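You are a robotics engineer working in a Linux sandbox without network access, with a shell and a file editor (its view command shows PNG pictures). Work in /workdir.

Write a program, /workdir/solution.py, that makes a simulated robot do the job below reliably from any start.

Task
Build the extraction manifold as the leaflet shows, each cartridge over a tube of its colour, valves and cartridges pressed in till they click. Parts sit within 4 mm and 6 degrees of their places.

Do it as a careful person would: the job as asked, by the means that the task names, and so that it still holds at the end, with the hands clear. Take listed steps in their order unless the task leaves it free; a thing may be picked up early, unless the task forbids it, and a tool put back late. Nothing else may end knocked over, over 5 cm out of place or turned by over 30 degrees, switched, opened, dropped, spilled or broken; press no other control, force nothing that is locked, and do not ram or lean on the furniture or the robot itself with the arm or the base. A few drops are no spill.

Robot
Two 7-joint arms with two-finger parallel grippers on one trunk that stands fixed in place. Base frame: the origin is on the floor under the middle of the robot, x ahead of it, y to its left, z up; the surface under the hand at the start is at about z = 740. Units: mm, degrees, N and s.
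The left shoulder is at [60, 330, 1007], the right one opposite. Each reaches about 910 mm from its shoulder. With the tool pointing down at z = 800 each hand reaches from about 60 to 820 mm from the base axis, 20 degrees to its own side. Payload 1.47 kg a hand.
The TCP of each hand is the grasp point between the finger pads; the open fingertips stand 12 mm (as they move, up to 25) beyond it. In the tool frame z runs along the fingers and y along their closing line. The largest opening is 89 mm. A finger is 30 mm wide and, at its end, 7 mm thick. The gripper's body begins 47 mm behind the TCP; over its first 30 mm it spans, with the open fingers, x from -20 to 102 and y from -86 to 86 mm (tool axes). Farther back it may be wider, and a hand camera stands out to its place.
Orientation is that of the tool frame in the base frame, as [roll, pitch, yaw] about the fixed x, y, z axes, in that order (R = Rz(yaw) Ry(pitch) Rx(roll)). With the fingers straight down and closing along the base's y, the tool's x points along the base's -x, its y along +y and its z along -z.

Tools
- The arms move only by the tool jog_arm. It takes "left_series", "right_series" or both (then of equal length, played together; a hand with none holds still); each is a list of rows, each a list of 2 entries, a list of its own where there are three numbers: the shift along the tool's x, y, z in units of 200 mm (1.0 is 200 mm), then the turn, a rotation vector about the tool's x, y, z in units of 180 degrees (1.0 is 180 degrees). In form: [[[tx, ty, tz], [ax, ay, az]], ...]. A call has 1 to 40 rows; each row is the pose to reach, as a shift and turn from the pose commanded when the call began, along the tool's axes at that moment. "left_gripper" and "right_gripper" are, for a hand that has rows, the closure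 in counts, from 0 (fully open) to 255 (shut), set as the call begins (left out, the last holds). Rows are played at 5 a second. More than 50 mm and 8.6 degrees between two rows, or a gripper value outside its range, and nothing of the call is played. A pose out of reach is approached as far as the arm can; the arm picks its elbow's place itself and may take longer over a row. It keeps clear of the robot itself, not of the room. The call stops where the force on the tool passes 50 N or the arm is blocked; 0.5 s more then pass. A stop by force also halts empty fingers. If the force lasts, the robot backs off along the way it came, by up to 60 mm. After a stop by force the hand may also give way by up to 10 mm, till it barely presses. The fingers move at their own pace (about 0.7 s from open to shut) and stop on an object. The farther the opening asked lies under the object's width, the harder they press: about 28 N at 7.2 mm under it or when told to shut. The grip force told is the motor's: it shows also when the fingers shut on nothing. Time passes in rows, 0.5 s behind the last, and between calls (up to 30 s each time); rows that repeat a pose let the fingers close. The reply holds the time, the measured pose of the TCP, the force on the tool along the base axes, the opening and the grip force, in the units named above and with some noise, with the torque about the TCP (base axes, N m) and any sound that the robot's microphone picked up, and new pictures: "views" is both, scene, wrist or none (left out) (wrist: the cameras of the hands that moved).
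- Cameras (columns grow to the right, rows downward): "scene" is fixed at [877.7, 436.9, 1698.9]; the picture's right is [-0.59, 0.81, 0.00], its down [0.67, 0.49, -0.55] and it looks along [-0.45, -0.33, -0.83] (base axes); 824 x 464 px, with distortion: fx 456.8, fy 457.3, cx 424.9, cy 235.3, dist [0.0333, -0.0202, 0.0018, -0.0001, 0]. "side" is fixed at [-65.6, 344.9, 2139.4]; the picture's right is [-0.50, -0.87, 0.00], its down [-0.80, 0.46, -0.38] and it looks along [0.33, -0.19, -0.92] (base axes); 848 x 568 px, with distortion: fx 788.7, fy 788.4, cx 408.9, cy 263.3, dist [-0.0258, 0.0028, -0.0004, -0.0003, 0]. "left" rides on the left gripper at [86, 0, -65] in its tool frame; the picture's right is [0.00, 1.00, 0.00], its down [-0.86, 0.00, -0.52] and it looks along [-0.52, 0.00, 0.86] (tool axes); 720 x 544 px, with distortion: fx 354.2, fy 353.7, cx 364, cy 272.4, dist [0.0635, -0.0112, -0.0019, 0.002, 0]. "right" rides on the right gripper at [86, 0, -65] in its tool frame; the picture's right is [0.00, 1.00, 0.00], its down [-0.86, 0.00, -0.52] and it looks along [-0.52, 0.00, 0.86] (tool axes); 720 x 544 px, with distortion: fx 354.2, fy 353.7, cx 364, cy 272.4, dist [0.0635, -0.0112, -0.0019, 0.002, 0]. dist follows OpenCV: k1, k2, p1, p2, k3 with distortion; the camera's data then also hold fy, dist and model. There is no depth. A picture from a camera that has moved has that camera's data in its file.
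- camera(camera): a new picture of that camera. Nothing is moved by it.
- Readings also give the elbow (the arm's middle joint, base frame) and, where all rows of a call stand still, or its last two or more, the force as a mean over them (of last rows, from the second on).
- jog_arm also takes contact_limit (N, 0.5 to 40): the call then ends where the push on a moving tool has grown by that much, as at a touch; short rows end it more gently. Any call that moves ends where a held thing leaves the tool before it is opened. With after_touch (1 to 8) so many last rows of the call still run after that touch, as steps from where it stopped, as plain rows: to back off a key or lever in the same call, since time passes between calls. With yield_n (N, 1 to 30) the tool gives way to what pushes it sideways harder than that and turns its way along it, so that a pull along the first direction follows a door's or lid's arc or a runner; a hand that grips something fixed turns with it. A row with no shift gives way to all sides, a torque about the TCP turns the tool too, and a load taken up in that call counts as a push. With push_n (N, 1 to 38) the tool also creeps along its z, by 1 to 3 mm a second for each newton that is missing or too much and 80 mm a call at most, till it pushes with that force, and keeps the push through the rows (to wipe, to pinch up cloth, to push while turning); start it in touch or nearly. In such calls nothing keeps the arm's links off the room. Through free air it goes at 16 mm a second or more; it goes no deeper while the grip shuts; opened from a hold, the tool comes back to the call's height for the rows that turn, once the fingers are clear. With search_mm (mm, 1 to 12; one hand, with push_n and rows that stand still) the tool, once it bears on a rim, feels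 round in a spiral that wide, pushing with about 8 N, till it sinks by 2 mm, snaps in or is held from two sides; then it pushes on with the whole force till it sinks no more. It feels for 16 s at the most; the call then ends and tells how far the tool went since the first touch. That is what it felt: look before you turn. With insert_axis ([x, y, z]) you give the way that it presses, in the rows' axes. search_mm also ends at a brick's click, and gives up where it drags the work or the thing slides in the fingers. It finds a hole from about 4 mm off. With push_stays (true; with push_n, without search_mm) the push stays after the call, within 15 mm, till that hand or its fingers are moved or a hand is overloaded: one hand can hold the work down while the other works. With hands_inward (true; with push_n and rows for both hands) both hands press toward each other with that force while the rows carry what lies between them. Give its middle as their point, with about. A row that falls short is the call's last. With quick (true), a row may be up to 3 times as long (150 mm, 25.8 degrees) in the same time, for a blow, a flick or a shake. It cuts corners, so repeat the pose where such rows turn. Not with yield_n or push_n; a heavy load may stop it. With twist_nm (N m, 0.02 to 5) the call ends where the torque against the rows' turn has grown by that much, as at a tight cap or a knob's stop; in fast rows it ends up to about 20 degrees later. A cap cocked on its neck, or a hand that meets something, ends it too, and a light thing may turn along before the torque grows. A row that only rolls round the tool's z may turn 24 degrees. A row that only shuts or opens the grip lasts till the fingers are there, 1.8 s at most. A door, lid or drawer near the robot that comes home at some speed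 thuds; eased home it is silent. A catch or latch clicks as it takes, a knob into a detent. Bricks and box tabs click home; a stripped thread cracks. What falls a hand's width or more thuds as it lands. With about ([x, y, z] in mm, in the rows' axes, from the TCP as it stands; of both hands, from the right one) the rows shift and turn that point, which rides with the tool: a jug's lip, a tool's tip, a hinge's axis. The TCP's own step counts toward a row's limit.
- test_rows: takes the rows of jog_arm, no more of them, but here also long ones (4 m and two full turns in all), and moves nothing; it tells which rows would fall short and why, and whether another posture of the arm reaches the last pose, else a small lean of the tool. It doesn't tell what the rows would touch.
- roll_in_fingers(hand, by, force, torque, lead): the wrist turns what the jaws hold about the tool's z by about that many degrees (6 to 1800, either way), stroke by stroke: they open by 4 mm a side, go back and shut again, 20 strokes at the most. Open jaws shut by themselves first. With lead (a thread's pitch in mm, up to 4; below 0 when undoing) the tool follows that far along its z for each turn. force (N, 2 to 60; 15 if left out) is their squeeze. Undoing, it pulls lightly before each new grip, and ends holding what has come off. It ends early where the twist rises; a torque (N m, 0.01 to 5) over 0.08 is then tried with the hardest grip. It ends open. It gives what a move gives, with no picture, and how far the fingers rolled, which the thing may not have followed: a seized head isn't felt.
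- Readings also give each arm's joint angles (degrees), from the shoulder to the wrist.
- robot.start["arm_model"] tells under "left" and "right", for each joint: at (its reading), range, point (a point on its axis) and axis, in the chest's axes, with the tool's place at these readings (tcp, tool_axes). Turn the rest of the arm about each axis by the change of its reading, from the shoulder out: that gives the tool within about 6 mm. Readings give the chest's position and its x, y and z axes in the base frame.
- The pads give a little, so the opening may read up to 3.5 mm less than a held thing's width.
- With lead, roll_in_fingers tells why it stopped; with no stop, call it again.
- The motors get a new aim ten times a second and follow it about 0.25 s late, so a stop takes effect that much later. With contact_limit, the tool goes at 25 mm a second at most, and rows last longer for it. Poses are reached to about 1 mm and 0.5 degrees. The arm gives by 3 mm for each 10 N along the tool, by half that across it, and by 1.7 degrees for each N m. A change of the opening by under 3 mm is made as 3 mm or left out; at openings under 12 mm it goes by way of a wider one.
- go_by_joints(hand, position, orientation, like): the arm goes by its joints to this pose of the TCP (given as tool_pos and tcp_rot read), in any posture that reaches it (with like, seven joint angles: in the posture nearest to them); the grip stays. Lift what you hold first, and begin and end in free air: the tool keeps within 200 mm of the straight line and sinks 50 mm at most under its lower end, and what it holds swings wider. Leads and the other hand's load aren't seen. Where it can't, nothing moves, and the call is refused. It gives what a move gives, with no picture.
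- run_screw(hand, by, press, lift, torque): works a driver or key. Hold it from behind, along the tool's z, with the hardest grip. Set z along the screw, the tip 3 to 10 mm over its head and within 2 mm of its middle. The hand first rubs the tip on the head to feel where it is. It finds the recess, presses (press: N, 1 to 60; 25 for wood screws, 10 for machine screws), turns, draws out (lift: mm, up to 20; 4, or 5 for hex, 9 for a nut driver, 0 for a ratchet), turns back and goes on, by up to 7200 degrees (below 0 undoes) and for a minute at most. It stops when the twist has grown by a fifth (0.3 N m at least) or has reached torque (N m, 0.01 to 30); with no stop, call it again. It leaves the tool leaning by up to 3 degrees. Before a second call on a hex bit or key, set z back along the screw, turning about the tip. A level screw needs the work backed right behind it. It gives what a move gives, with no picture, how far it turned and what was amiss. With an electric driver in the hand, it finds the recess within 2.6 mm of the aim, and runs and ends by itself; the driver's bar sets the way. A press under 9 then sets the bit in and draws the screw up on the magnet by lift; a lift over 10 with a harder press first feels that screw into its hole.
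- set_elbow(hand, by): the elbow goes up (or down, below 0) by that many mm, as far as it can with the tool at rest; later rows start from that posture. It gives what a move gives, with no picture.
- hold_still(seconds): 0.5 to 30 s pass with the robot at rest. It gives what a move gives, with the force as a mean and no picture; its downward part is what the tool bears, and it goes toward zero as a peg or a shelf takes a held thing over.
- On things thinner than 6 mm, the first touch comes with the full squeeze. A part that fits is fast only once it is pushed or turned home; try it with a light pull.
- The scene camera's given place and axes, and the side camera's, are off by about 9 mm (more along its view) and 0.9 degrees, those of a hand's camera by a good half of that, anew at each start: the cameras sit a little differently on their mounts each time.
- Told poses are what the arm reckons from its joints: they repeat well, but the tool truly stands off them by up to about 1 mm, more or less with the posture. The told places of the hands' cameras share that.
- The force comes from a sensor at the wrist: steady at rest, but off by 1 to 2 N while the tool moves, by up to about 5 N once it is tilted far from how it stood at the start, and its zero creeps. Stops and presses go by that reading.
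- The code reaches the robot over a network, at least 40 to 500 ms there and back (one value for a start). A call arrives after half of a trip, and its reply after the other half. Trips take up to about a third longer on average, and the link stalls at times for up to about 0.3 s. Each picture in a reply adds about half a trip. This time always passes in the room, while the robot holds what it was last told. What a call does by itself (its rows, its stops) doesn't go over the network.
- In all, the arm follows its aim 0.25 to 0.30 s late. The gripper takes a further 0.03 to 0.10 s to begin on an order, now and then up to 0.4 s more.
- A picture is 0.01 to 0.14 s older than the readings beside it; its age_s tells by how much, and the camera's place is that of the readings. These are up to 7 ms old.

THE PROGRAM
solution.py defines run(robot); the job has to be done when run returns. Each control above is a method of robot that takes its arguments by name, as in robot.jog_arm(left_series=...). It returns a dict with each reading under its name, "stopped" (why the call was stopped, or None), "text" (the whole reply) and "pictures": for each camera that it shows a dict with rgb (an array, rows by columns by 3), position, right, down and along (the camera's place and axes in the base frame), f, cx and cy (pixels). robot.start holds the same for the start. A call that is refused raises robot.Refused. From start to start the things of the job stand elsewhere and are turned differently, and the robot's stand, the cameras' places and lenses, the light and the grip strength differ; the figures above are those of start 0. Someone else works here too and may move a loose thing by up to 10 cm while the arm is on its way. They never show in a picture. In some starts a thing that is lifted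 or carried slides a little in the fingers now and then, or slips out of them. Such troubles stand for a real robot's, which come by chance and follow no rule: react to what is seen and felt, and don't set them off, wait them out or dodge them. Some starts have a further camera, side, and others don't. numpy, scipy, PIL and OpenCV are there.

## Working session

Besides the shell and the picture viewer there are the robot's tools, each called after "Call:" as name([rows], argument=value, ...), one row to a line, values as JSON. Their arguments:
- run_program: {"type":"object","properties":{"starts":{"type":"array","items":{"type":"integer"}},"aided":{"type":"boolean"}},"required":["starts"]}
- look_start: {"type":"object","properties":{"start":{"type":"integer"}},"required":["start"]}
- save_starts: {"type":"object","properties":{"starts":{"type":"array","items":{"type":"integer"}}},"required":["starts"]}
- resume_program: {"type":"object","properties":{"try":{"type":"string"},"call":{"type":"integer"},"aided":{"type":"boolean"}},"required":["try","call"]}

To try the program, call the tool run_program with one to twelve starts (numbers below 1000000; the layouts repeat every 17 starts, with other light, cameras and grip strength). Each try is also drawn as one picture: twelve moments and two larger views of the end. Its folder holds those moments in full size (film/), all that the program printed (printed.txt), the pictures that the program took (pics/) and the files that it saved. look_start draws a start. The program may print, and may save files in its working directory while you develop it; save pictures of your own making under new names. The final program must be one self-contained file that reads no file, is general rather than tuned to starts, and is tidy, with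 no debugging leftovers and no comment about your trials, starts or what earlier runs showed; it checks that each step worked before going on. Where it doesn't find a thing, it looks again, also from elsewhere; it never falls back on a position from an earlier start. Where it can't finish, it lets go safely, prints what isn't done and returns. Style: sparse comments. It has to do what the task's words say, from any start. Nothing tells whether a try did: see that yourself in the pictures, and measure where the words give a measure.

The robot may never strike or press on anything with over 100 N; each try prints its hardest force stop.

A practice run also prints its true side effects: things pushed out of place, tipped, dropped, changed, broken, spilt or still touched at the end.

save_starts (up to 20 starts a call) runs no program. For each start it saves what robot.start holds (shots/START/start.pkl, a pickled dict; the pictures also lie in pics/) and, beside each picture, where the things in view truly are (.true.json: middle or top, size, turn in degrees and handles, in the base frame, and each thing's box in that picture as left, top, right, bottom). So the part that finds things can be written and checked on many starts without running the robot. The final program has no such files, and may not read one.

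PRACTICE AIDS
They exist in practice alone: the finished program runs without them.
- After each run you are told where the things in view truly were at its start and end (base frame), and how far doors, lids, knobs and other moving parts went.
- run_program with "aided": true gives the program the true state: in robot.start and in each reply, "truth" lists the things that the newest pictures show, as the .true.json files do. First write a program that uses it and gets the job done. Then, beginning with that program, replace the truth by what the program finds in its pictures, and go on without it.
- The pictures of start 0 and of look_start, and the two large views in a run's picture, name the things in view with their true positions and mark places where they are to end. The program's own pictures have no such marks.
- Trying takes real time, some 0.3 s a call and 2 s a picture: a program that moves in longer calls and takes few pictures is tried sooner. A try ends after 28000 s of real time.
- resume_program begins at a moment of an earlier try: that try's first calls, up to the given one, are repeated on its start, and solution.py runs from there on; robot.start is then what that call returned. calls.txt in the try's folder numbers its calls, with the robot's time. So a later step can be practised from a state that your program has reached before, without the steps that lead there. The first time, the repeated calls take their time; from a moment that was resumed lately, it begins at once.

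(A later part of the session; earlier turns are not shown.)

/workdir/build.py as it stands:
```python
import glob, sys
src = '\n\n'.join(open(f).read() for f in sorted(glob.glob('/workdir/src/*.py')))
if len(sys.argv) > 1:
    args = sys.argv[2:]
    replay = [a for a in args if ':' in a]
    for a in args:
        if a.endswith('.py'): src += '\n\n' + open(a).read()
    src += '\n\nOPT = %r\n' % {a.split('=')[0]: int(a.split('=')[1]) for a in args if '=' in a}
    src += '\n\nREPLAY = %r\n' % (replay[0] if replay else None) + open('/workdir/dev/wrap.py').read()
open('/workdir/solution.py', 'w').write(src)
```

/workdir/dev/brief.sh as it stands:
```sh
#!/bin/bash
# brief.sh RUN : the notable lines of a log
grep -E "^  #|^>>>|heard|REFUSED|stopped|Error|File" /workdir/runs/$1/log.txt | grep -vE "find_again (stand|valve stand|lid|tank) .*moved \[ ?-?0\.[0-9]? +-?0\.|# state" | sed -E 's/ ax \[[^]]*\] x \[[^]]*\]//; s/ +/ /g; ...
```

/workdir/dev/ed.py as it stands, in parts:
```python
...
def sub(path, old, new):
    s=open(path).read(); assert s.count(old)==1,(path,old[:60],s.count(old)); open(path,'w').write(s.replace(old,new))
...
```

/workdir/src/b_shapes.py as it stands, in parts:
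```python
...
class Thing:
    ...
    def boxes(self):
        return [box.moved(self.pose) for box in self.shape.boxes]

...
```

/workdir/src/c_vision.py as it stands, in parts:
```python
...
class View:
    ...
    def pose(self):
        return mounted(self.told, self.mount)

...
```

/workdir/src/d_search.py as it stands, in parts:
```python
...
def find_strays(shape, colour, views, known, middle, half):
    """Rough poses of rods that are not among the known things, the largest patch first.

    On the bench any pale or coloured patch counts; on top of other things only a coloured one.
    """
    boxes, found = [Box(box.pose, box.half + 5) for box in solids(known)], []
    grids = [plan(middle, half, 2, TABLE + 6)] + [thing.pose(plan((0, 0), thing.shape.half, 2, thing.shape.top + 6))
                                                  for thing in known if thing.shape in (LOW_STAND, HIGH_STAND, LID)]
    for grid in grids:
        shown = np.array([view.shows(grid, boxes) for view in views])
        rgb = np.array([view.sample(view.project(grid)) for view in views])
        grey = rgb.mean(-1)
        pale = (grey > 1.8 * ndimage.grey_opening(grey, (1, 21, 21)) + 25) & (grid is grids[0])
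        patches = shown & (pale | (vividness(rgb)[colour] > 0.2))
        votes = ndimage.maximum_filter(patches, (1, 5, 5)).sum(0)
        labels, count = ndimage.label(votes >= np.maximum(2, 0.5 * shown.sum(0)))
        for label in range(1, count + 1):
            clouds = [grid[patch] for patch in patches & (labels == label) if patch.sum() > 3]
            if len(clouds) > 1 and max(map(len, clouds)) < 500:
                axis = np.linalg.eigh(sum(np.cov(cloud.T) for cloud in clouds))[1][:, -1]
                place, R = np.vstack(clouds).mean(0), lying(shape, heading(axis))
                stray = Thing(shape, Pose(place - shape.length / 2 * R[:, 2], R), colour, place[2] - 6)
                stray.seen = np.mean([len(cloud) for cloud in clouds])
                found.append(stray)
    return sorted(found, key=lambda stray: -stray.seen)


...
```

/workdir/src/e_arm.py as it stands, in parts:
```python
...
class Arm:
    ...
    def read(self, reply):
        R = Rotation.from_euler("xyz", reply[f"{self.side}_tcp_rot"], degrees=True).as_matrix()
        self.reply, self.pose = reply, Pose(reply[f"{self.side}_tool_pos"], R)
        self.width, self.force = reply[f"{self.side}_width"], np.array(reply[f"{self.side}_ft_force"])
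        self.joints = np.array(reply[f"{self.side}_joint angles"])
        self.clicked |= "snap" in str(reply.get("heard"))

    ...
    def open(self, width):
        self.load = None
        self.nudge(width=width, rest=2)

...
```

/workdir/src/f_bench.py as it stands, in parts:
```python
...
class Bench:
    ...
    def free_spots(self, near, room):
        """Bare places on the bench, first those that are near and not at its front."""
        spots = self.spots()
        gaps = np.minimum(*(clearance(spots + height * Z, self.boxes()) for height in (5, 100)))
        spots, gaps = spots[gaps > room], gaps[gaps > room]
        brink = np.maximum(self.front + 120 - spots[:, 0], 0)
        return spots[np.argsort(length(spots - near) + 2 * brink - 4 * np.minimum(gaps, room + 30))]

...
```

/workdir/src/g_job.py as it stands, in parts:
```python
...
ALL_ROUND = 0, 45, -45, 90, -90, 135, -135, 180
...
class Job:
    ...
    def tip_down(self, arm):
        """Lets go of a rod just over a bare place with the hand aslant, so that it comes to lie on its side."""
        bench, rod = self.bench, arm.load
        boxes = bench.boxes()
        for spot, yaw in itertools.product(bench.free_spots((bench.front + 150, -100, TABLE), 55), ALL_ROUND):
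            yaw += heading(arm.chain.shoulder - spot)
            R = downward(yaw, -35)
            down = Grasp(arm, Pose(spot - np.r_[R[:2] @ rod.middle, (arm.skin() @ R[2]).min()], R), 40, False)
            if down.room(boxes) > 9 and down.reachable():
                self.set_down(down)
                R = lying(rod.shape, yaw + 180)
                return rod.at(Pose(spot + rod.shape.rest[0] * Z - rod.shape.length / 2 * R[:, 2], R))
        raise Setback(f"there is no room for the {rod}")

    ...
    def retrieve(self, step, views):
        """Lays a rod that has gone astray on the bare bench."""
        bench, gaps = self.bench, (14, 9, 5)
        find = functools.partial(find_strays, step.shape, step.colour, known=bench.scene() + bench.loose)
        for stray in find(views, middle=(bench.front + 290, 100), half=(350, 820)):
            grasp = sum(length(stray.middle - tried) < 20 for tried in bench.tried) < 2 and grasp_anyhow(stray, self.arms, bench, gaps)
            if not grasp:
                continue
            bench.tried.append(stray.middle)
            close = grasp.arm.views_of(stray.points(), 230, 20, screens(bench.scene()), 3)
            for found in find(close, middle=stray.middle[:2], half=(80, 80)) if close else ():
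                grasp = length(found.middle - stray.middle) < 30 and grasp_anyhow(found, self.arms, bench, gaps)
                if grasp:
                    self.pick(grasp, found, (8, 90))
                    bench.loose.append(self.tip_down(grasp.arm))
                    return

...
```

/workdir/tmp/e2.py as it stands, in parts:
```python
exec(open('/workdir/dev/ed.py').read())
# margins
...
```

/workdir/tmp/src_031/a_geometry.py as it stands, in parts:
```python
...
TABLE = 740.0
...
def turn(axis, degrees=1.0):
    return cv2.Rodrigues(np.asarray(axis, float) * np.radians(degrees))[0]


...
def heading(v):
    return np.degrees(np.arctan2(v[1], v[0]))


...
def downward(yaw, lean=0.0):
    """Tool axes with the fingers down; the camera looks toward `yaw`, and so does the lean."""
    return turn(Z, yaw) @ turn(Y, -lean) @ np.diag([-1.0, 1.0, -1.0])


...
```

```bash
cd /workdir && cut -c1-260 runs/032_start49/log.txt | head -120
```

```text
  # state 725
726 survey>overview>park>travel r [ 329.7 -540.4 1089.8] F [-0.9  0.6  0.5] w 88.3   stops so far: 1, the hardest at 50 N
727 fetch>survey>overview>travel l [ 371.8  479.8 1078.9] F [ 0.5 -1.3  1.7] w 88.8   stops so far: 1, the hardest at 50 N
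728 fetch>survey>overview>look l [ 371.7  479.8 1078.8] F [ 0.4 -1.1  1.8] w 88.8 PIC  stops so far: 1, the hardest at 50 N
729 fetch>survey>overview>travel l [ 371.8  179.3 1078.2] F [ 0.5 -1.   1.8] w 88.8   stops so far: 1, the hardest at 50 N
730 fetch>survey>overview>look l [ 371.8  179.5 1078.2] F [ 0.4 -0.9  1.8] w 88.8 PIC  stops so far: 1, the hardest at 50 N
731 fetch>survey>overview>travel l [ 560.2  179.9 1059.4] F [0.8 0.4 2.2] w 88.8   stops so far: 1, the hardest at 50 N
732 fetch>survey>overview>look l [ 560.1  180.  1059.5] F [0.8 0.3 2.2] w 88.8 PIC  stops so far: 1, the hardest at 50 N
733 fetch>survey>overview>travel l [ 559.9  479.9 1059.1] F [0.7 0.7 2.1] w 88.8   stops so far: 1, the hardest at 50 N
734 fetch>survey>overview>look l [ 559.8  480.2 1059. ] F [0.8 0.6 2. ] w 88.8 PIC  stops so far: 1, the hardest at 50 N
735 fetch>survey>overview>travel l [ 710.4  429.7 1058.7] F [0.3 0.2 1.9] w 88.8   stops so far: 1, the hardest at 50 N
736 fetch>survey>overview>look l [ 709.9  429.8 1059. ] F [0.5 0.6 2.1] w 88.8 PIC  stops so far: 1, the hardest at 50 N
737 fetch>survey>overview>travel l [ 560.   770.7 1058.5] F [0.7 0.4 1.9] w 88.8   stops so far: 1, the hardest at 50 N
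738 fetch>survey>overview>look l [ 560.   770.6 1059.1] F [0.2 0.5 1.9] w 88.8 PIC  stops so far: 1, the hardest at 50 N
739 fetch>survey>overview>travel l [ 371.6  770.4 1078.3] F [ 0.5 -1.3  1.6] w 88.8   stops so far: 1, the hardest at 50 N
740 fetch>survey>overview>look l [ 371.8  770.2 1078.4] F [ 0.5 -1.2  1.7] w 88.8 PIC  stops so far: 1, the hardest at 50 N
741 survey>overview>park>travel l [ 330.   539.8 1090.2] F [ 0.5 -0.9  1.7] w 88.8   stops so far: 1, the hardest at 50 N
742 fetch>survey>overview>travel r [ 371.7 -269.9 1079.3] F [-0.5  0.9  0.3] w 88.8   stops so far: 1, the hardest at 50 N
743 fetch>survey>overview>look r [ 371.6 -270.1 1079.2] F [-0.5  0.7  0.3] w 88.3 PIC  stops so far: 1, the hardest at 50 N
744 fetch>survey>overview>travel r [ 402.5    8.8 1078.3] F [-0.5  0.7  0.1] w 88.3   stops so far: 1, the hardest at 50 N
745 fetch>survey>overview>look r [ 401.8    9.8 1078.4] F [-0.6  0.7  0.2] w 88.3 PIC  stops so far: 1, the hardest at 50 N
746 fetch>survey>overview>travel r [ 560.1    9.7 1058.5] F [-1.8 -0.1  0. ] w 88.8   stops so far: 1, the hardest at 50 N
747 fetch>survey>overview>look r [ 560.2    9.8 1058.7] F [-1.8 -0.2 -0.2] w 88.8 PIC  stops so far: 1, the hardest at 50 N
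748 fetch>survey>overview>travel r [ 559.9 -270.  1059. ] F [-1.8 -0.1  0. ] w 88.8   stops so far: 1, the hardest at 50 N
749 fetch>survey>overview>look r [ 559.8 -270.  1059. ] F [-1.9 -0.4 -0.2] w 88.8 PIC  stops so far: 1, the hardest at 50 N
750 fetch>survey>overview>travel r [ 710.  -171.2 1059.7] F [-1.7  0.1  0. ] w 88.8   stops so far: 1, the hardest at 50 N
751 fetch>survey>overview>look r [ 710.4 -169.7 1058.3] F [-1.7 -0.4 -0.1] w 88.3 PIC  stops so far: 1, the hardest at 50 N
752 fetch>survey>overview>travel r [ 560.9 -529.8 1058.9] F [-1.5 -0.1 -0.1] w 88.3   stops so far: 1, the hardest at 50 N
753 fetch>survey>overview>look r [ 559.8 -530.3 1058.9] F [-1.7 -0.1 -0.2] w 88.8 PIC  stops so far: 1, the hardest at 50 N
754 fetch>survey>overview>travel r [ 372.5 -530.1 1079.1] F [-0.4  0.7  0.3] w 88.8   stops so far: 1, the hardest at 50 N
755 fetch>survey>overview>look r [ 372.5 -530.2 1078.9] F [-0.4  0.7  0.5] w 88.8 PIC  stops so far: 1, the hardest at 50 N
  # find_again lid [538.4 214.2 859.4] yaw -101.5 TRUE err [-0.6  1.2  1.4] yaw -102.0 tilt 0 sup 0.92/557 moved [-0.  -0.1 -0.1]
  # survey valve stand[385, -39]0.90 stand[604, -38]0.92 stand[495, -38]0.80 leaflet[766, 177]0.83 blue cartridge[387, -228]0.93 blue cartridge[454, -101]0.91 red cartridge[341, 105]0.91 red cartridge[682, -5]0.90 yellow cartridge[510, -212]0.88 yellow cartrid
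  # grasp_for valve right final True open 29 yaw -180 lean 0 room 2.2
  # grasp_for valve right final True open 29 yaw -180 lean 0 room 2.2
756 fetch>inspect_rod>views_of>travel r [416.3 -60.5 926.8] F [-1.2  0.3 -0.1] w 88.8   stops so far: 1, the hardest at 50 N
757 fetch>inspect_rod>views_of>look r [416.8 -60.5 926.9] F [-1.2  0.3 -0.1] w 88.3 PIC  stops so far: 1, the hardest at 50 N
758 fetch>inspect_rod>views_of>travel REFUSED it found no way there; nothing moved
759 inspect_rod>views_of>travel>glide r [351.8 -90.5 940.5] F [-1.   0.3  0. ] w 88.3   stops so far: 1, the hardest at 50 N
760 inspect_rod>views_of>travel>glide r [ 322.9 -132.9  900.6] F [-1.1  0.3  0.1] w 88.3   stops so far: 1, the hardest at 50 N
761 fetch>inspect_rod>views_of>travel r [ 322.4 -132.   900.6] F [-1.2  0.  -0.2] w 88.3   stops so far: 1, the hardest at 50 N
762 fetch>inspect_rod>views_of>look r [ 322.4 -132.   900.6] F [-1.1  0.1 -0.2] w 88.3 PIC  stops so far: 1, the hardest at 50 N
  # find_again valve stand [384.9 -39.3 742.9] yaw 90.1 sup 0.87/268 moved [ 0.2 -0.7  1.2]
  # find_again stand [495.2 -39.  740.1] yaw 90.2 sup 0.85/200 moved [ 0.6 -0.6  0.6]
  # inspect_rod valve [448.2 -36.5 745.9] ax [-0.99, -0.12, -0.01] x [-0.11, 0.95, -0.31] TRUE err [ 0.2  1.5 -1.1] yaw 124.0 tilt 78 sup 0.75/163
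  # grasp_anyhow valve right at [443.7 -36.7 766.6] open 30 yaw -8
  # grasp_for valve right final False open 30 yaw -8 lean 0 room 4.0
763 fetch>pick>travel r [443.6 -36.5 908.6] F [-0.7  0.2  0.2] w 88.3   stops so far: 1, the hardest at 50 N
764 fetch>pick>jog r [443.9 -36.8 876.9] F [-0.8  0.3  0.4] w 29.5   stops so far: 1, the hardest at 50 N
765 pick>descend>feel>jog r [443.1 -36.4 791.3] F [-0.7  0.4  0.4] w 29.5   stops so far: 1, the hardest at 50 N
766 pick>descend>feel>jog r [443.8 -36.7 766.7] F [-0.6  0.5  0.3] w 29.5   stops so far: 1, the hardest at 50 N
767 fetch>pick>grip r [443.8 -36.7 766.9] F [-0.7  0.5  0.6] w 18.4   stops so far: 1, the hardest at 50 N
768 fetch>pick>draw_out r [437.9 -35.7 769.7] F [-0.7  0.4  0. ] w 18.4   stops so far: 1, the hardest at 50 N
769 fetch>pick>rise r [437.2 -36.5 910.5] F [-0.8  0.6  0. ] w 18.4   stops so far: 1, the hardest at 50 N
770 put_away>lay_down>set_down>travel r [ 462.2 -307.1  910.3] F [-0.7  0.4  0.2] w 18.4   stops so far: 1, the hardest at 50 N
771 put_away>lay_down>set_down>jog r [ 461.8 -308.7  796.2] F [-0.7  0.6  0.2] w 18.4   stops so far: 1, the hardest at 50 N
772 lay_down>set_down>feel>jog r [ 461.4 -308.6  767.1] F [-0.9  0.3  0.9] w 18.4  touch stops so far: 1, the hardest at 50 N
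773 lay_down>set_down>let_go>open r [ 461.5 -308.7  767.1] F [-0.8  0.5  0.2] w 27.1   stops so far: 1, the hardest at 50 N
774 lay_down>set_down>let_go>rise r [ 461.  -308.3  909.1] F [-1.   0.4 -0.1] w 27.1   stops so far: 1, the hardest at 50 N
  # grasp_for valve right final True open 34 yaw -180 lean 0 room 10.0
775 fetch>inspect_rod>views_of>travel r [ 427.1 -309.8  926.1] F [-1.6 -0.2 -0.5] w 27.1   stops so far: 1, the hardest at 50 N
776 fetch>inspect_rod>views_of>look r [ 427.4 -309.8  926. ] F [-1.8 -0.4 -0.4] w 88.0 PIC  stops so far: 1, the hardest at 50 N
777 fetch>inspect_rod>views_of>travel r [ 551.6 -303.7  909.2] F [-0.7  0.5  0.3] w 88.0   stops so far: 1, the hardest at 50 N
778 fetch>inspect_rod>views_of>look r [ 551.4 -303.8  909.5] F [-0.5  0.4  0.3] w 88.0 PIC  stops so far: 1, the hardest at 50 N
  # inspect_rod valve [ 464.  -309.3  745.2] ax [-1.0, 0.02, -0.01] x [0.02, 0.97, -0.23] TRUE err [-0.   0.7  0.2] yaw 90.0 tilt 90 sup 0.87/208
  # grasp_for valve right final True open 35 yaw 180 lean 0 room 10.0
779 fetch>pick>travel r [ 451.6 -308.9  909.3] F [-0.7  0.3  0. ] w 88.0   stops so far: 1, the hardest at 50 N
780 fetch>pick>jog r [ 452.1 -309.5  876.5] F [-0.9  0.3  0.2] w 35.2   stops so far: 1, the hardest at 50 N
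781 pick>descend>feel>jog r [ 450.2 -308.9  791.5] F [-0.8  0.5  0.1] w 35.2   stops so far: 1, the hardest at 50 N
782 pick>descend>feel>jog r [ 452.2 -308.7  766.2] F [-0.8  0.4  0.2] w 35.2   stops so far: 1, the hardest at 50 N
783 fetch>pick>grip r [ 452.3 -308.7  766.3] F [-0.7  0.1  0.6] w 18.8   stops so far: 1, the hardest at 50 N
784 fetch>pick>rise r [ 451.  -308.9  910.7] F [-0.7  0.3  0.2] w 18.8   stops so far: 1, the hardest at 50 N
785 fetch>hand_over>travel r [ 545.2 -289.5  940.8] F [-0.4  1.  -0.1] w 18.8   stops so far: 1, the hardest at 50 N
786 fetch>hand_over>travel l [ 549.4 -214.6  986.2] F [ 0.2 -1.1  2.4] w 88.8   stops so far: 1, the hardest at 50 N
787 fetch>hand_over>look l [ 548.7 -216.3  986. ] F [ 0.  -1.1  2.7] w 88.8 PIC  stops so far: 1, the hardest at 50 N
788 fetch>hand_over>travel l [ 549.  -216.   986.3] F [ 0.2 -1.   2.8] w 88.8   stops so far: 1, the hardest at 50 N
789 fetch>hand_over>look l [ 549.2 -215.8  986.5] F [ 0.1 -0.7  2.8] w 88.8 PIC  stops so far: 1, the hardest at 50 N
  # measure_offered valve [ 544.9 -267.2  936.8] ax [-0.02, -0.7, -0.72] x [-0.97, 0.18, -0.15] TRUE err [-0.1 -0.2  1.8] yaw -109.0 tilt 45 sup 0.80/176 shift [ 2.5  0.3 -1.1] roll 104 tilt [-0.7  0.8]
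790 fetch>hand_over>travel l [ 546.6 -213.3  992.9] F [ 0.2 -1.3  2.3] w 88.8   stops so far: 1, the hardest at 50 N
791 fetch>hand_over>jog l [ 546.8 -228.4  975.9] F [-0.1 -1.3  2.7] w 36.0   stops so far: 1, the hardest at 50 N
792 fetch>hand_over>feel>jog l [ 545.3 -244.7  961.2] F [ 0.3 -1.1  2.7] w 36.0   stops so far: 1, the hardest at 50 N
793 fetch>hand_over>grip l [ 545.5 -244.4  960.4] F [ 0.3 -1.5  2.8] w 12.0   stops so far: 1, the hardest at 50 N
794 fetch>hand_over>open r [ 545.  -290.   940.7] F [-0.5  1.  -0.2] w 42.4   stops so far: 1, the hardest at 50 N
795 fetch>hand_over r [ 544.8 -340.2  990.1] F [-0.4  1.2 -0.6] w 42.4   stops so far: 1, the hardest at 50 N
796 fetch>hand_over l [ 546.2 -216.8  988.4] F [ 0.1 -1.3  2.8] w 12.0   stops so far: 1, the hardest at 50 N
797 fetch>hand_over>park>travel r [ 330.3 -540.4 1090.7] F [-0.8  0.1  0.6] w 42.4   stops so far: 1, the hardest at 50 N
798 plug_in>gauge>travel l [601.4 391.  934.1] F [ 0.6 -0.9  1.8] w 12.0   stops so far: 1, the hardest at 50 N
799 plug_in>gauge>jog l [601.6 389.6 815.4] F [ 0.5 -0.6  2. ] w 12.0   stops so far: 1, the hardest at 50 N
800 plug_in>gauge>feel>jog l [601.4 389.9 790.9] F [ 0.5 -1.   1.7] w 12.0  touch stops so far: 1, the hardest at 50 N
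801 plug_in>gauge l [600.6 390.5 815.7] F [ 0.3 -0.5  1.6] w 12.0   stops so far: 1, the hardest at 50 N
802 plug_in>gauge>look l [600.9 390.2 815.6] F [ 0.  -0.8  1.7] w 12.0 PIC  stops so far: 1, the hardest at 50 N
  # measure_held valve [602.1 391.2 782.3] ax [-0.01, -0.01, -1.0] x [-0.98, 0.21, 0.01] TRUE err [1.1 0.2 0.3] yaw -102.0 tilt 1 sup 0.78/89 tipshift [-0.9  0.5 -0.1] roll 20.5 tilt [ 0.7 -0.6]
803 line_up>aim>travel>rise l [600.5 390.4 934.9] F [ 0.3 -0.6  1. ] w 12.0   stops so far: 1, the hardest at 50 N
804 plug_in>line_up>aim>travel l [ 600.7  390.5 1025.4] F [ 0.3 -1.1  1.4] w 11.2   stops so far: 1, the hardest at 50 N
805 plug_in>line_up>aim>travel l [ 509.4  217.7 1024.3] F [ 0.3 -0.9  1.8] w 11.2   stops so far: 1, the hardest at 50 N
806 plug_in>line_up>aim>travel l [509.7 218.  963.2] F [ 0.1 -0.7  1.7] w 11.2   stops so far: 1, the hardest at 50 N
807 plug_in>line_up>aim>look l [509.6 217.8 963.5] F [ 0.2 -0.8  1.8] w 11.2 PIC  stops so far: 1, the hardest at 50 N
  # find_again lid [538.1 213.7 858.5] yaw -101.4 TRUE err [-0.9  0.7  0.5] yaw -102.0 tilt 0 sup 1.00/106 moved [-0.3 -0.4 -0.9]
  # measure_slide 3.40 yaw -83.0 tilt 0 sup 0.00/0.0
808 plug_in>line_up>gauge>travel l [ 509.6  217.9 1024.1] F [ 0.  -0.9  1.6] w 11.2   stops so far: 1, the hardest at 50 N
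809 plug_in>line_up>gauge>travel l [ 579.4  389.3 1025.1] F [ 0.2 -1.   1.4] w 11.2   stops so far: 1, the hardest at 50 N
810 plug_in>line_up>gauge>travel l [579.4 388.9 934.9] F [ 0.5 -0.6  1.6] w 11.2   stops so far: 1, the hardest at 50 N
811 plug_in>line_up>gauge>jog l [580.3 388.8 815.3] F [ 0.3 -0.5  1.5] w 11.2   stops so far: 1, the hardest at 50 N
812 line_up>gauge>feel>jog l [580.4 388.9 790.9] F [ 0.3 -0.7  1.9] w 11.2  touch stops so far: 1, the hardest at 50 N
813 plug_in>line_up>gauge l [579.8 389.3 815.6] F [ 0.1 -0.6  1.7] w 11.2   stops so far: 1, the hardest at 50 N
814 plug_in>line_up>gauge>look l [580.1 389.3 815.5] F [ 0.5 -0.9  1.5] w 11.2 PIC  stops so far: 1, the hardest at 50 N
  # measure_held valve [581.7 389.6 782.1] ax [0.0, 0.01, -1.0] x [-0.99, -0.13, -0.0] TRUE err [ 0.7 -0.4  0.1] yaw -83.0 tilt 0 sup 0.82/70 tipshift [-0.1  0.3 -0.1] roll 1.4 tilt [0.7 0.2]
815 line_up>aim>travel>rise l [580.2 389.1 934.9] F [ 0.3 -0.6  1.2] w 11.2   stops so far: 1, the hardest at 50 N
816 plug_in>line_up>aim>travel l [ 580.   388.5 1025.5] F [ 0.3 -0.7  1.5] w 11.2   stops so far: 1, the hardest at 50 N
817 plug_in>line_up>aim>travel l [ 509.5  218.4 1024.9] F [ 0.3 -1.   1.7] w 11.2   stops so far: 1, the hardest at 50 N
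818 plug_in>line_up>aim>travel l [509.8 218.5 962.7] F [ 0.4 -0.9  1.6] w 11.2   stops so far: 1, the hardest at 50 N
819 plug_in>line_up>aim>look l [509.2 218.4 962.5] F [ 0.4 -1.   1.6] w 11.2 PIC  stops so far: 1, the hardest at 50 N
  # find_again lid [538.  213.9 858.5] yaw -101.4 TRUE err [-1.   0.9  0.5] yaw -102.0 tilt 0 sup 0.98/103 moved [-0.   0.1  0. ]
  # measure_slide 0.34 yaw -90.0 tilt 1 sup 0.00/0.0
820 plug_in>press>jog l [509.4 219.1 921.3] F [ 0.3 -1.   1.9] w 11.2   stops so far: 1, the hardest at 50 N
821 plug_in>press>feel>jog l [509.9 218.7 914. ] F [ 0.7 -1.3  1.3] w 11.2  touch stops so far: 1, the hardest at 50 N
822 plug_in>press>bear l [509.2 218.8 913.9] F [ 2.2 -1.8  4.5] w 11.2   stops so far: 1, the hardest at 50 N
823 plug_in>press>bear l [509.3 218.7 913.8] F [ 3.1 -1.3  6.9] w 11.2   stops so far: 1, the hardest at 50 N
824 plug_in>press>bear l [509.1 218.8 913.4] F [ 3.2 -1.4  9.9] w 11.2   stops so far: 1, the hardest at 50 N
825 plug_in>press>bear l [508.2 219.2 912.3] F [ 3.1 -2.2 10.8] w 11.2   stops so far: 1, the hardest at 50 N
```

```bash
cd /workdir && bash dev/brief.sh 032_start49 330 | sed -n 14,200p; grep -E "survey |find_strays" runs/032_start49/log.txt | tail -3 | cut -c 1-900
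```

```text
measure_held valve [581.7 389.6 782.1] TRUE err [ 0.7 -0.4 0.1] yaw -83.0 tilt 0 sup 0.82/70 tipshift [-0.1 0.3 -0.1] roll 1.4 tilt [0.7 0.2]
measure_slide 0.34 yaw -90.0 tilt 1 sup 0.00/0.0
827 plug_in>press>bear l [508.7 218.6 909. ] F [ 2.6 -2.2 14.4] w 11.2 heard: snap stops so far: 1, the hardest at 50 N
press height -0.5 in True click True goal [509.4 218.7 909.3]
put ====================valve [511. 219.3 876. ] TRUE err [1. 0.3 1. ] yaw -89.0 tilt 3 sup 0.00/0.0
survey valve stand[385, -39]0.81 stand[604, -38]0.93 stand[495, -38]0.87 leaflet[767, 177]0.82 blue cartridge[387, -228]0.93 blue cartridge[454, -101]0.93 red cartridge[341, 105]0.90 red cartridge[682, -5]0.89 yellow cartridge[510, -212]0.88 yellow cartridge[762, -73]0.87
find_strays [445.6 689. 746. ] dir 83 seen 98
grasp_anyhow valve left at [445.6 689. 766.5] open 40 yaw 0
find_strays [443.1 687. 746. ] dir 77 seen 104
grasp_anyhow valve left at [443.1 687. 766.5] open 40 yaw 0
grasp_for valve right final True open 28 yaw -180 lean 0 room 10.0
inspect_rod None
>>> Setback: no valve is to be had
survey valve stand[385, -39]0.83 stand[605, -39]0.94 stand[495, -39]0.91 leaflet[767, 177]0.85 blue cartridge[388, -229]0.92 blue cartridge[454, -101]0.92 red cartridge[341, 105]0.89 red cartridge[682, -5]0.88 yellow cartridge[510, -212]0.87 yellow cartridge[762, -73]0.83
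survey valve stand[385, -39]0.90 stand[604, -39]0.89 stand[495, -39]0.81 leaflet[767, 176]0.83 blue cartridge[387, -228]0.94 yellow cartridge[510, -212]0.91 blue cartridge[453, -100]0.90 red cartridge[681, -6]0.90 red cartridge[341, 104]0.88 yellow cartridge[762, -73]0.88
find_strays [ 578.2 -298.5 746. ] dir 137 seen 103 | [ 565. -580.4 746. ] dir -149 seen 6
grasp_anyhow valve right at [ 578.2 -298.5 766.5] open 40 yaw 0
find_strays [ 575.6 -297.1 746. ] dir 138 seen 107
grasp_anyhow valve right at [ 575.6 -297.1 766.5] open 40 yaw 0
grasp_for valve right final True open 28 yaw 180 lean 0 room 10.0
inspect_rod None
>>> Setback: no valve is to be had
survey valve stand[384, -39]0.94 stand[604, -39]0.95 stand[494, -39]0.82 leaflet[767, 176]0.76 blue cartridge[388, -228]0.94 red cartridge[341, 104]0.91 yellow cartridge[510, -212]0.89 blue cartridge[454, -100]0.89 red cartridge[682, -6]0.86 yellow cartridge[762, -73]0.85
survey valve stand[385, -39]0.90 stand[604, -39]0.91 stand[495, -38]0.80 leaflet[767, 177]0.83 blue cartridge[387, -228]0.93 blue cartridge[454, -101]0.92 red cartridge[341, 105]0.90 red cartridge[682, -5]0.89 yellow cartridge[510, -212]0.88 yellow cartridge[762, -73]0.87
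find_strays [ 574.4 -290.3 746. ] dir 179 seen 97 | [ 542.7 -585.1 746. ] dir 179 seen 8
grasp_anyhow valve right at [ 574.4 -290.3 766.5] open 40 yaw 0
find_strays [ 571.4 -289.2 746. ] dir -176 seen 107
grasp_anyhow valve right at [ 571.4 -289.2 766.5] open 40 yaw 0
grasp_for valve right final True open 28 yaw 180 lean 0 room 10.0
inspect_rod None
>>> Setback: no valve is to be had
survey valve stand[385, -39]0.90 stand[604, -39]0.95 stand[495, -39]0.83 leaflet[767, 176]0.82 blue cartridge[388, -229]0.94 red cartridge[341, 104]0.91 yellow cartridge[510, -212]0.89 blue cartridge[454, -100]0.88 red cartridge[682, -6]0.86 yellow cartridge[762, -73]0.83
survey valve stand[385, -39]0.89 stand[604, -39]0.92 stand[495, -39]0.80 leaflet[767, 176]0.82 blue cartridge[387, -228]0.93 blue cartridge[454, -101]0.91 red cartridge[341, 105]0.90 red cartridge[682, -6]0.89 yellow cartridge[510, -212]0.87 yellow cartridge[762, -73]0.87
find_strays [ 574.2 -291.4 746. ] dir -176 seen 108
>>> Setback: no valve is to be had
survey valve stand[385, -39]0.80 stand[605, -39]0.95 stand[495, -39]0.88 leaflet[767, 176]0.88 blue cartridge[388, -229]0.93 blue cartridge[454, -101]0.92 red cartridge[341, 105]0.89 red cartridge[682, -5]0.88 yellow cartridge[510, -212]0.86 yellow cartridge[762, -73]0.83
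survey valve stand[385, -39]0.81 stand[604, -39]0.91 stand[495, -39]0.85 leaflet[767, 176]0.86 blue cartridge[387, -228]0.93 blue cartridge[454, -101]0.93 red cartridge[341, 104]0.89 yellow cartridge[510, -212]0.89 red cartridge[682, -6]0.88 yellow cartridge[762, -73]0.87
find_strays [ 574.5 -289.9 746. ] dir -177 seen 84 | [ 565.7 -579.4 746. ] dir -148 seen 7
grasp_anyhow valve right at [ 565.7 -579.4 766.5] open 40 yaw 0
find_strays 
>>> Setback: no valve is to be had
survey valve stand[385, -39]0.92 stand[604, -39]0.94 stand[495, -39]0.81 leaflet[767, 177]0.85 blue cartridge[387, -228]0.93 blue cartridge[453, -101]0.90 red cartridge[341, 104]0.89 red cartridge[682, -6]0.89 yellow cartridge[510, -212]0.87 yellow cartridge[762, -73]0.83
survey valve stand[385, -39]0.93 stand[604, -39]0.91 stand[494, -38]0.81 leaflet[767, 176]0.78 blue cartridge[387, -228]0.95 red cartridge[341, 104]0.91 yellow cartridge[510, -212]0.89 yellow cartridge[762, -73]0.89 blue cartridge[454, -100]0.89 red cartridge[682, -6]0.85
find_strays [ 574.4 -289.5 746. ] dir -177 seen 103
>>> Setback: no valve is to be had
 File "solution.py", line 1924, in persist
 File "<string>", line 16, in logged
 File "solution.py", line 1936, in put
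 File "solution.py", line 1684, in fetch
 File "solution.py", line 2079, in run
 File "solution.py", line 1971, in run
 File "solution.py", line 1945, in build
 File "solution.py", line 1945, in <genexpr>
 File "solution.py", line 2068, in _new_persist
 File "solution.py", line 1927, in persist
 File "solution.py", line 2037, in print
 if SETBACKS[0] >= OPT.get('stop', 99): raise RuntimeError('dev stop')
RuntimeError: dev stop
  # survey valve stand[385, -39]0.92 stand[604, -39]0.94 stand[495, -39]0.81 leaflet[767, 177]0.85 blue cartridge[387, -228]0.93 blue cartridge[453, -101]0.90 red cartridge[341, 104]0.89 red cartridge[682, -6]0.89 yellow cartridge[510, -212]0.87 yellow cartridge[762, -73]0.83
  # survey valve stand[385, -39]0.93 stand[604, -39]0.91 stand[494, -38]0.81 leaflet[767, 176]0.78 blue cartridge[387, -228]0.95 red cartridge[341, 104]0.91 yellow cartridge[510, -212]0.89 yellow cartridge[762, -73]0.89 blue cartridge[454, -100]0.89 red cartridge[682, -6]0.85
  # find_strays [ 574.4 -289.5  746. ] dir -177 seen 103
```

View /workdir/runs/032_start49/film.png

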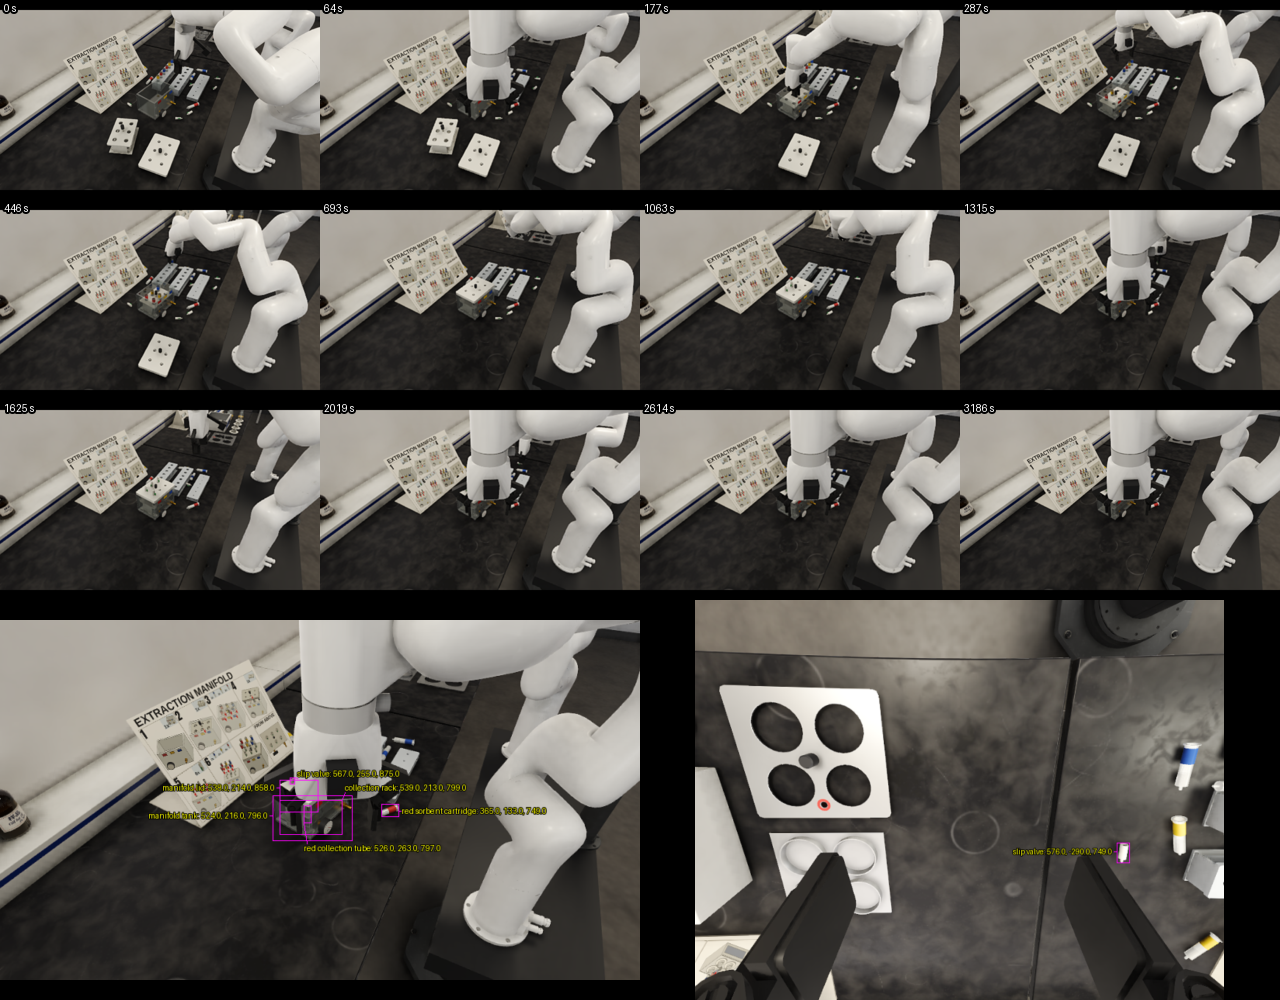

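```bash
cd /workdir && cat dev/ed.py; cat dev/slides.py; cat > tmp/e1.py <<'E'
exec(open('/workdir/dev/ed.py').read())
sub(G,'''        boxes = bench.boxes()
        for spot, yaw in itertools.product(bench.free_spots((bench.front + 150, -100, TABLE), 55), ALL_ROUND):
            yaw += heading(arm.chain.shoulder - spot)
            R = downward(yaw, -35)
''','''        boxes, tilt = bench.boxes(), turn(X if abs(rod.pose.R[0, 2]) > 0.7 else Y, 35)
        for spot, yaw in itertools.product(bench.free_spots((bench.front + 150, -100, TABLE), 55), ALL_ROUND):
            yaw += heading(arm.chain.shoulder - spot)
            R = turn(Z, yaw) @ tilt @ downward(0)
''')
sub(D,'''            clouds = [grid[patch] for patch in patches & (labels == label) if patch.sum() > 3]''',
'''            clouds = [grid[patch] for patch in patches & (labels == label) if patch.sum() > (20 if grid is grids[0] else 3)]''')
sub(G,'for tried in bench.tried) < 2','for tried in bench.tried) < 3')
E
python3 tmp/e1.py; timeout 550 python3 dev/slides.py 031 | cut -c1-200
```

```text
B,C,D,E_,F,G=[f'/workdir/src/{n}.py' for n in ('b_shapes','c_vision','d_search','e_arm','f_bench','g_job')]
A='/workdir/src/a_geometry.py'
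def sub(path, old, new):
    s=open(path).read(); assert s.count(old)==1,(path,old[:60],s.count(old)); open(path,'w').write(s.replace(old,new))
def between(path, first, until, new):
    s=open(path).read(); assert s.count(first)==1,(path,first,s.count(first)); i=s.index(first); j=s.index(until,i+len(first)) if until else len(s); open(path,'w').write(s[:i]+new+s[j:])
"""slides.py RUNS: changes of a held thing's place in the hand, while off the bench and not pressing"""
exec(open('/workdir/dev/replay.py').read())
import re
for f in sorted(sum((glob.glob(f'/workdir/runs/{a}*/log.txt') for a in sys.argv[1:]),[])):
    run=f.split('/')[-2]; T=tape_of(run); names=dict((int(a),b) for a,b in re.findall(r'^(\d+) (\S+)',open(f).read(),re.M))
    print(run); last={}
    for k in sorted(T):
        r=T[k][2]
        if isinstance(r,str) or 'truth' not in r: continue
        for side in ('left','right'):
            tool=tool_of(r,side); now=None
            if r[side+'_grip_force']>15 and r[side+'_width']>4:
                t=min(r['truth'],key=lambda t:length(tool.p-t['centre']))
                if length(tool.p-t['centre'])<70: now=(t['name'],tool.local(np.array(t['centre'])),r[side+'_width'],t['tilt'],r['time'])
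            was=last.get(side); last[side]=now
            if was and not re.search('bear|feel|grip',names.get(k,'')):
                if now and now[0]==was[0] and (length(now[1]-was[1])>2.3 or abs(now[2]-was[2])>1.5): print('   slide',k,names.get(k),side,now[0],'from',was[1].round(1),'by',(now[1]-was[1]).round(1),'w',was[2],now[2],'tilt',was[3],now[3],'t',r['time'])
                if not now and 'open' not in names.get(k,'') and r[side+'_width']<5: print('   DROP',k,names.get(k),side,was[0],was[1].round(1),'w',was[2],'t',r['time'])
    del T
031_start46
   slide 577 fetch>pick>rise right slip valve from [-12.8  -0.1  21.5] by [0.  1.5 1.5] w 17.9 15.2 tilt 90 90 t 1429.4
031_start47
   slide 208 put_plate>travel left manifold lid from [ 2.6 -0.8 41.9] by [-1.4  0.5  5.5] w 14.0 14.0 tilt 0 0 t 535.3
   slide 448 plug_in>gauge>travel left slip valve from [ 2.   0.9 35. ] by [-0.8 -1.1 -3.3] w 11.2 11.2 tilt 46 3 t 1027.0
031_start48
   slide 296 fetch>hand_over>travel right slip valve from [-12.5  -1.   12.6] by [ 4.7 -0.   3.8] w 11.6 11.6 tilt 46 45 t 793.5
   slide 393 fetch>hand_over>travel right slip valve from [-11.8   1.8  23.3] by [-0.2  1.3  4.2] w 15.2 10.4 tilt 90 45 t 1006.1
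   DROP 395 fetch>hand_over>look right slip valve [-12.    3.   27.5] w 10.4 t 1010.6
   DROP 494 put_away>lay_down>set_down>travel right slip valve [-0.4 -1.1 22.8] w 15.2 t 1274.5
031_start49
   DROP 441 plug_in>gauge>travel left slip valve [ 2.2  0.5 33. ] w 11.5 t 1076.8
   DROP 624 fetch>pick>rise right slip valve [-5.5  1.1 20.3] w 34.8 t 1536.5
031_start50
031_start52
   slide 329 plug_in>gauge>travel left slip valve from [ 6.8 -0.8 34.1] by [-1.1  2.   0.4] w 11.2 11.2 tilt 45 0 t 825.1
031_start54
031_start56
031_start58
031_start59
   slide 258 fetch>hand_over>travel>glide right slip valve from [-11.5  -2.   13.6] by [-1.3  3.4 -0.4] w 11.5 11.5 tilt 90 104 t 615.7
   slide 259 fetch>hand_over>travel>glide right slip valve from [-12.8   1.3  13.2] by [ 4.8 -3.  -0.7] w 11.5 11.5 tilt 104 45 t 622.4
   slide 308 fetch>hand_over>travel right slip valve from [-12.9  -1.7  21.9] by [ 3.6  0.8 -0.7] w 18.8 18.8 tilt 90 45 t 719.8
   slide 369 fetch>hand_over>travel right slip valve from [-12.7   0.5  13.7] by [ 2.2 -2.2 -1. ] w 11.5 11.5 tilt 91 46 t 859.0
   slide 431 fetch>hand_over>travel right slip valve from [-12.1  -1.8  22.2] by [ 3.6  0.9 -0.9] w 18.4 18.4 tilt 90 45 t 987.3
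   slide 483 put_away>lay_down>set_down>travel right slip valve from [ 2.8  0.2 14.8] by [-2.3 -0.6 -0.5] w 12.0 12.0 tilt 90 90 t 1094.5
   slide 639 fetch>hand_over>travel right red sorbent cartridge from [-10.8  -1.3  18.2] by [ 2.8  0.6 -0.9] w 15.1 15.1 tilt 88 43 t 1419.8
031_start60
   slide 58 put_plate>travel left collection rack from [ 1.4 -0.7 39.3] by [-0.3  0.6  4.3] w 13.6 13.6 tilt 0 0 t 177.0
   DROP 207 put_plate>pick>rise left manifold lid [-0.9 -0.2 37.6] w 13.9 t 546.1
   slide 309 plug_in>gauge>travel left slip valve from [ 2.3 -0.1 33. ] by [-4.8  0.3 -0.7] w 11.2 11.2 tilt 45 4 t 833.6
   slide 677 plug_in>gauge>jog left red sorbent cartridge from [-1.8  0.2 50.2] by [ 0.1 -2.   7.2] w 19.5 19.2 tilt 0 3 t 1712.3
031_start62
   DROP 209 put_plate>pick>rise left manifold lid [-1.4 -1.1 40.9] w 14.0 t 565.1
   DROP 392 put_away>tip_down>set_down>travel left slip valve [ 1.3  0.  34.9] w 11.5 t 1047.6
```

```bash
cd /workdir && grep -n -E "# state|REFUSED" runs/032_start49/log.txt; head -3 runs/032_start49/calls.txt | cut -c1-150; tail -2 runs/032_start49/calls.txt | cut -c1-150; ls runs/032_start49 | head -20
```

```text
1:  # state 725
38:758 fetch>inspect_rod>views_of>travel REFUSED it found no way there; nothing moved
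129:  # state 831
1 2.8 s go_by_joints
2 9.4 s go_by_joints
3 10.2 s jog_arm
1178 3184.7 s go_by_joints
1179 3185.7 s jog_arm
calls.txt
film
film.png
log.txt
pics
printed.txt
rec.pkl
rec00902.pkl
rec01035.pkl
rec01150.pkl
solution.py
state725.pkl
state831.pkl
state_first.pkl
```

```bash
cd /workdir && python3 build.py dev 032_start49::831 stop=3 upto=15; sed -n 827,831p runs/032_start49/calls.txt | cut -c1-80; grep -E "^(829|830|831|832) " runs/032_start49/log.txt | cut -c1-100
```

```text
827 2101.4 s jog_arm
828 2103.2 s jog_arm
829 2104.2 s jog_arm
830 2111.4 s go_by_joints
831 2113.7 s jog_arm
829 plug_in>press>bear l [509.4 218.7 908.8] F [-1.2 -0.6  7.8] w 11.2   stops so far: 1, the hardes
830 plug_in>let_go>open l [509.4 218.7 908.8] F [ 0.5 -0.5  1.5] w 18.4   stops so far: 1, the harde
831 plug_in>let_go>rise l [509.3 218.2 944.8] F [ 0.5 -1.1  1.8] w 18.4   stops so far: 1, the harde
832 fetch>survey>overview>travel l [ 345.7  464.5 1079. ] F [ 0.5 -1.6  1.9] w 18.4   stops so far: 
```

Call:
resume_program(try="032_start49", call=829, aided=true)

```text
start 49: the program ran to its end; ended at 2764 s after 298 calls; force stops 0; side effects: none; picture: runs/033_start49/film.png
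truly, at the start (base frame, mm): manifold tank middle [524.0, 216.0, 796.0], turned -101.0 degrees; collection rack middle [568.0, 465.0, 788.0], turned 109.0 degrees; manifold lid middle [385.0, 479.0, 770.0], turned -86.0 degrees; red collection tube middle [605.0, -60.0, 787.0], turned 90.0 degrees; yellow collection tube middle [605.0, 60.0, 787.0], turned 90.0 degrees; blue collection tube middle [605.0, -140.0, 787.0], turned 90.0 degrees; red collection tube middle [605.0, 20.0, 787.0], turned 90.0 degrees; yellow collection tube middle [605.0, -100.0, 787.0], turned 90.0 degrees; blue collection tube middle [605.0, -20.0, 787.0], turned 90.0 degrees; slip valve middle [396.0, 248.0, 748.0], turned -66.0 degrees; slip valve middle [674.0, 262.0, 745.0], turned -109.0 degrees; slip valve middle [434.0, -44.0, 748.0], turned 146.0 degrees; slip valve middle [365.0, 187.0, 745.0], turned -25.0 degrees; slip valve middle [300.0, -76.0, 745.0], turned -15.0 degrees; slip valve middle [307.0, -182.0, 748.0], turned 104.0 degrees; red sorbent cartridge middle [365.0, 133.0, 749.0], turned 52.0 degrees
truly, at the end (base frame, mm): manifold tank middle [524.0, 216.0, 796.0], turned -101.0 degrees; collection rack middle [539.0, 213.0, 799.0], turned 78.0 degrees; manifold lid middle [538.0, 213.0, 858.0], turned -101.0 degrees; red collection tube middle [526.0, 263.0, 797.0], turned 114.0 degrees; slip valve middle [502.0, 173.0, 875.0], turned -102.0 degrees; slip valve middle [567.0, 254.0, 874.0], turned -102.0 degrees; slip valve middle [511.0, 219.0, 876.0], turned -101.0 degrees; slip valve middle [520.0, 264.0, 875.0], turned -102.0 degrees; slip valve middle [561.0, 212.0, 877.0], turned -177.0 degrees; slip valve middle [549.0, 164.0, 875.0], turned -101.0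 degrees; red sorbent cartridge middle [365.0, 133.0, 749.0], turned 52.0 degrees; yellow sorbent cartridge middle [546.0, -201.0, 749.0], turned 18.0 degrees; blue sorbent cartridge middle [455.0, -139.0, 749.0], turned -89.0 degrees; red sorbent cartridge middle [572.0, 253.0, 921.0], turned 103.0 degrees; yellow sorbent cartridge middle [793.0, -96.0, 749.0], turned -34.0 degrees; blue sorbent cartridge middle [425.0, -226.0, 749.0], turned 5.0 degrees
Setback: the left arm found no free way
^^^^^^^^^
  File "solution.py", line 2067, in _new_persist
    if isinstance(arg, Step) and len(job.bench.parts) >= OPT.get('upto', 99): raise RuntimeError('dev upto')
                                                                              ^^^^^^^^^^^^^^^^^^^^^^^^^^^^^^
RuntimeError: dev upto

calls 1129 real 638 cpu 75
```

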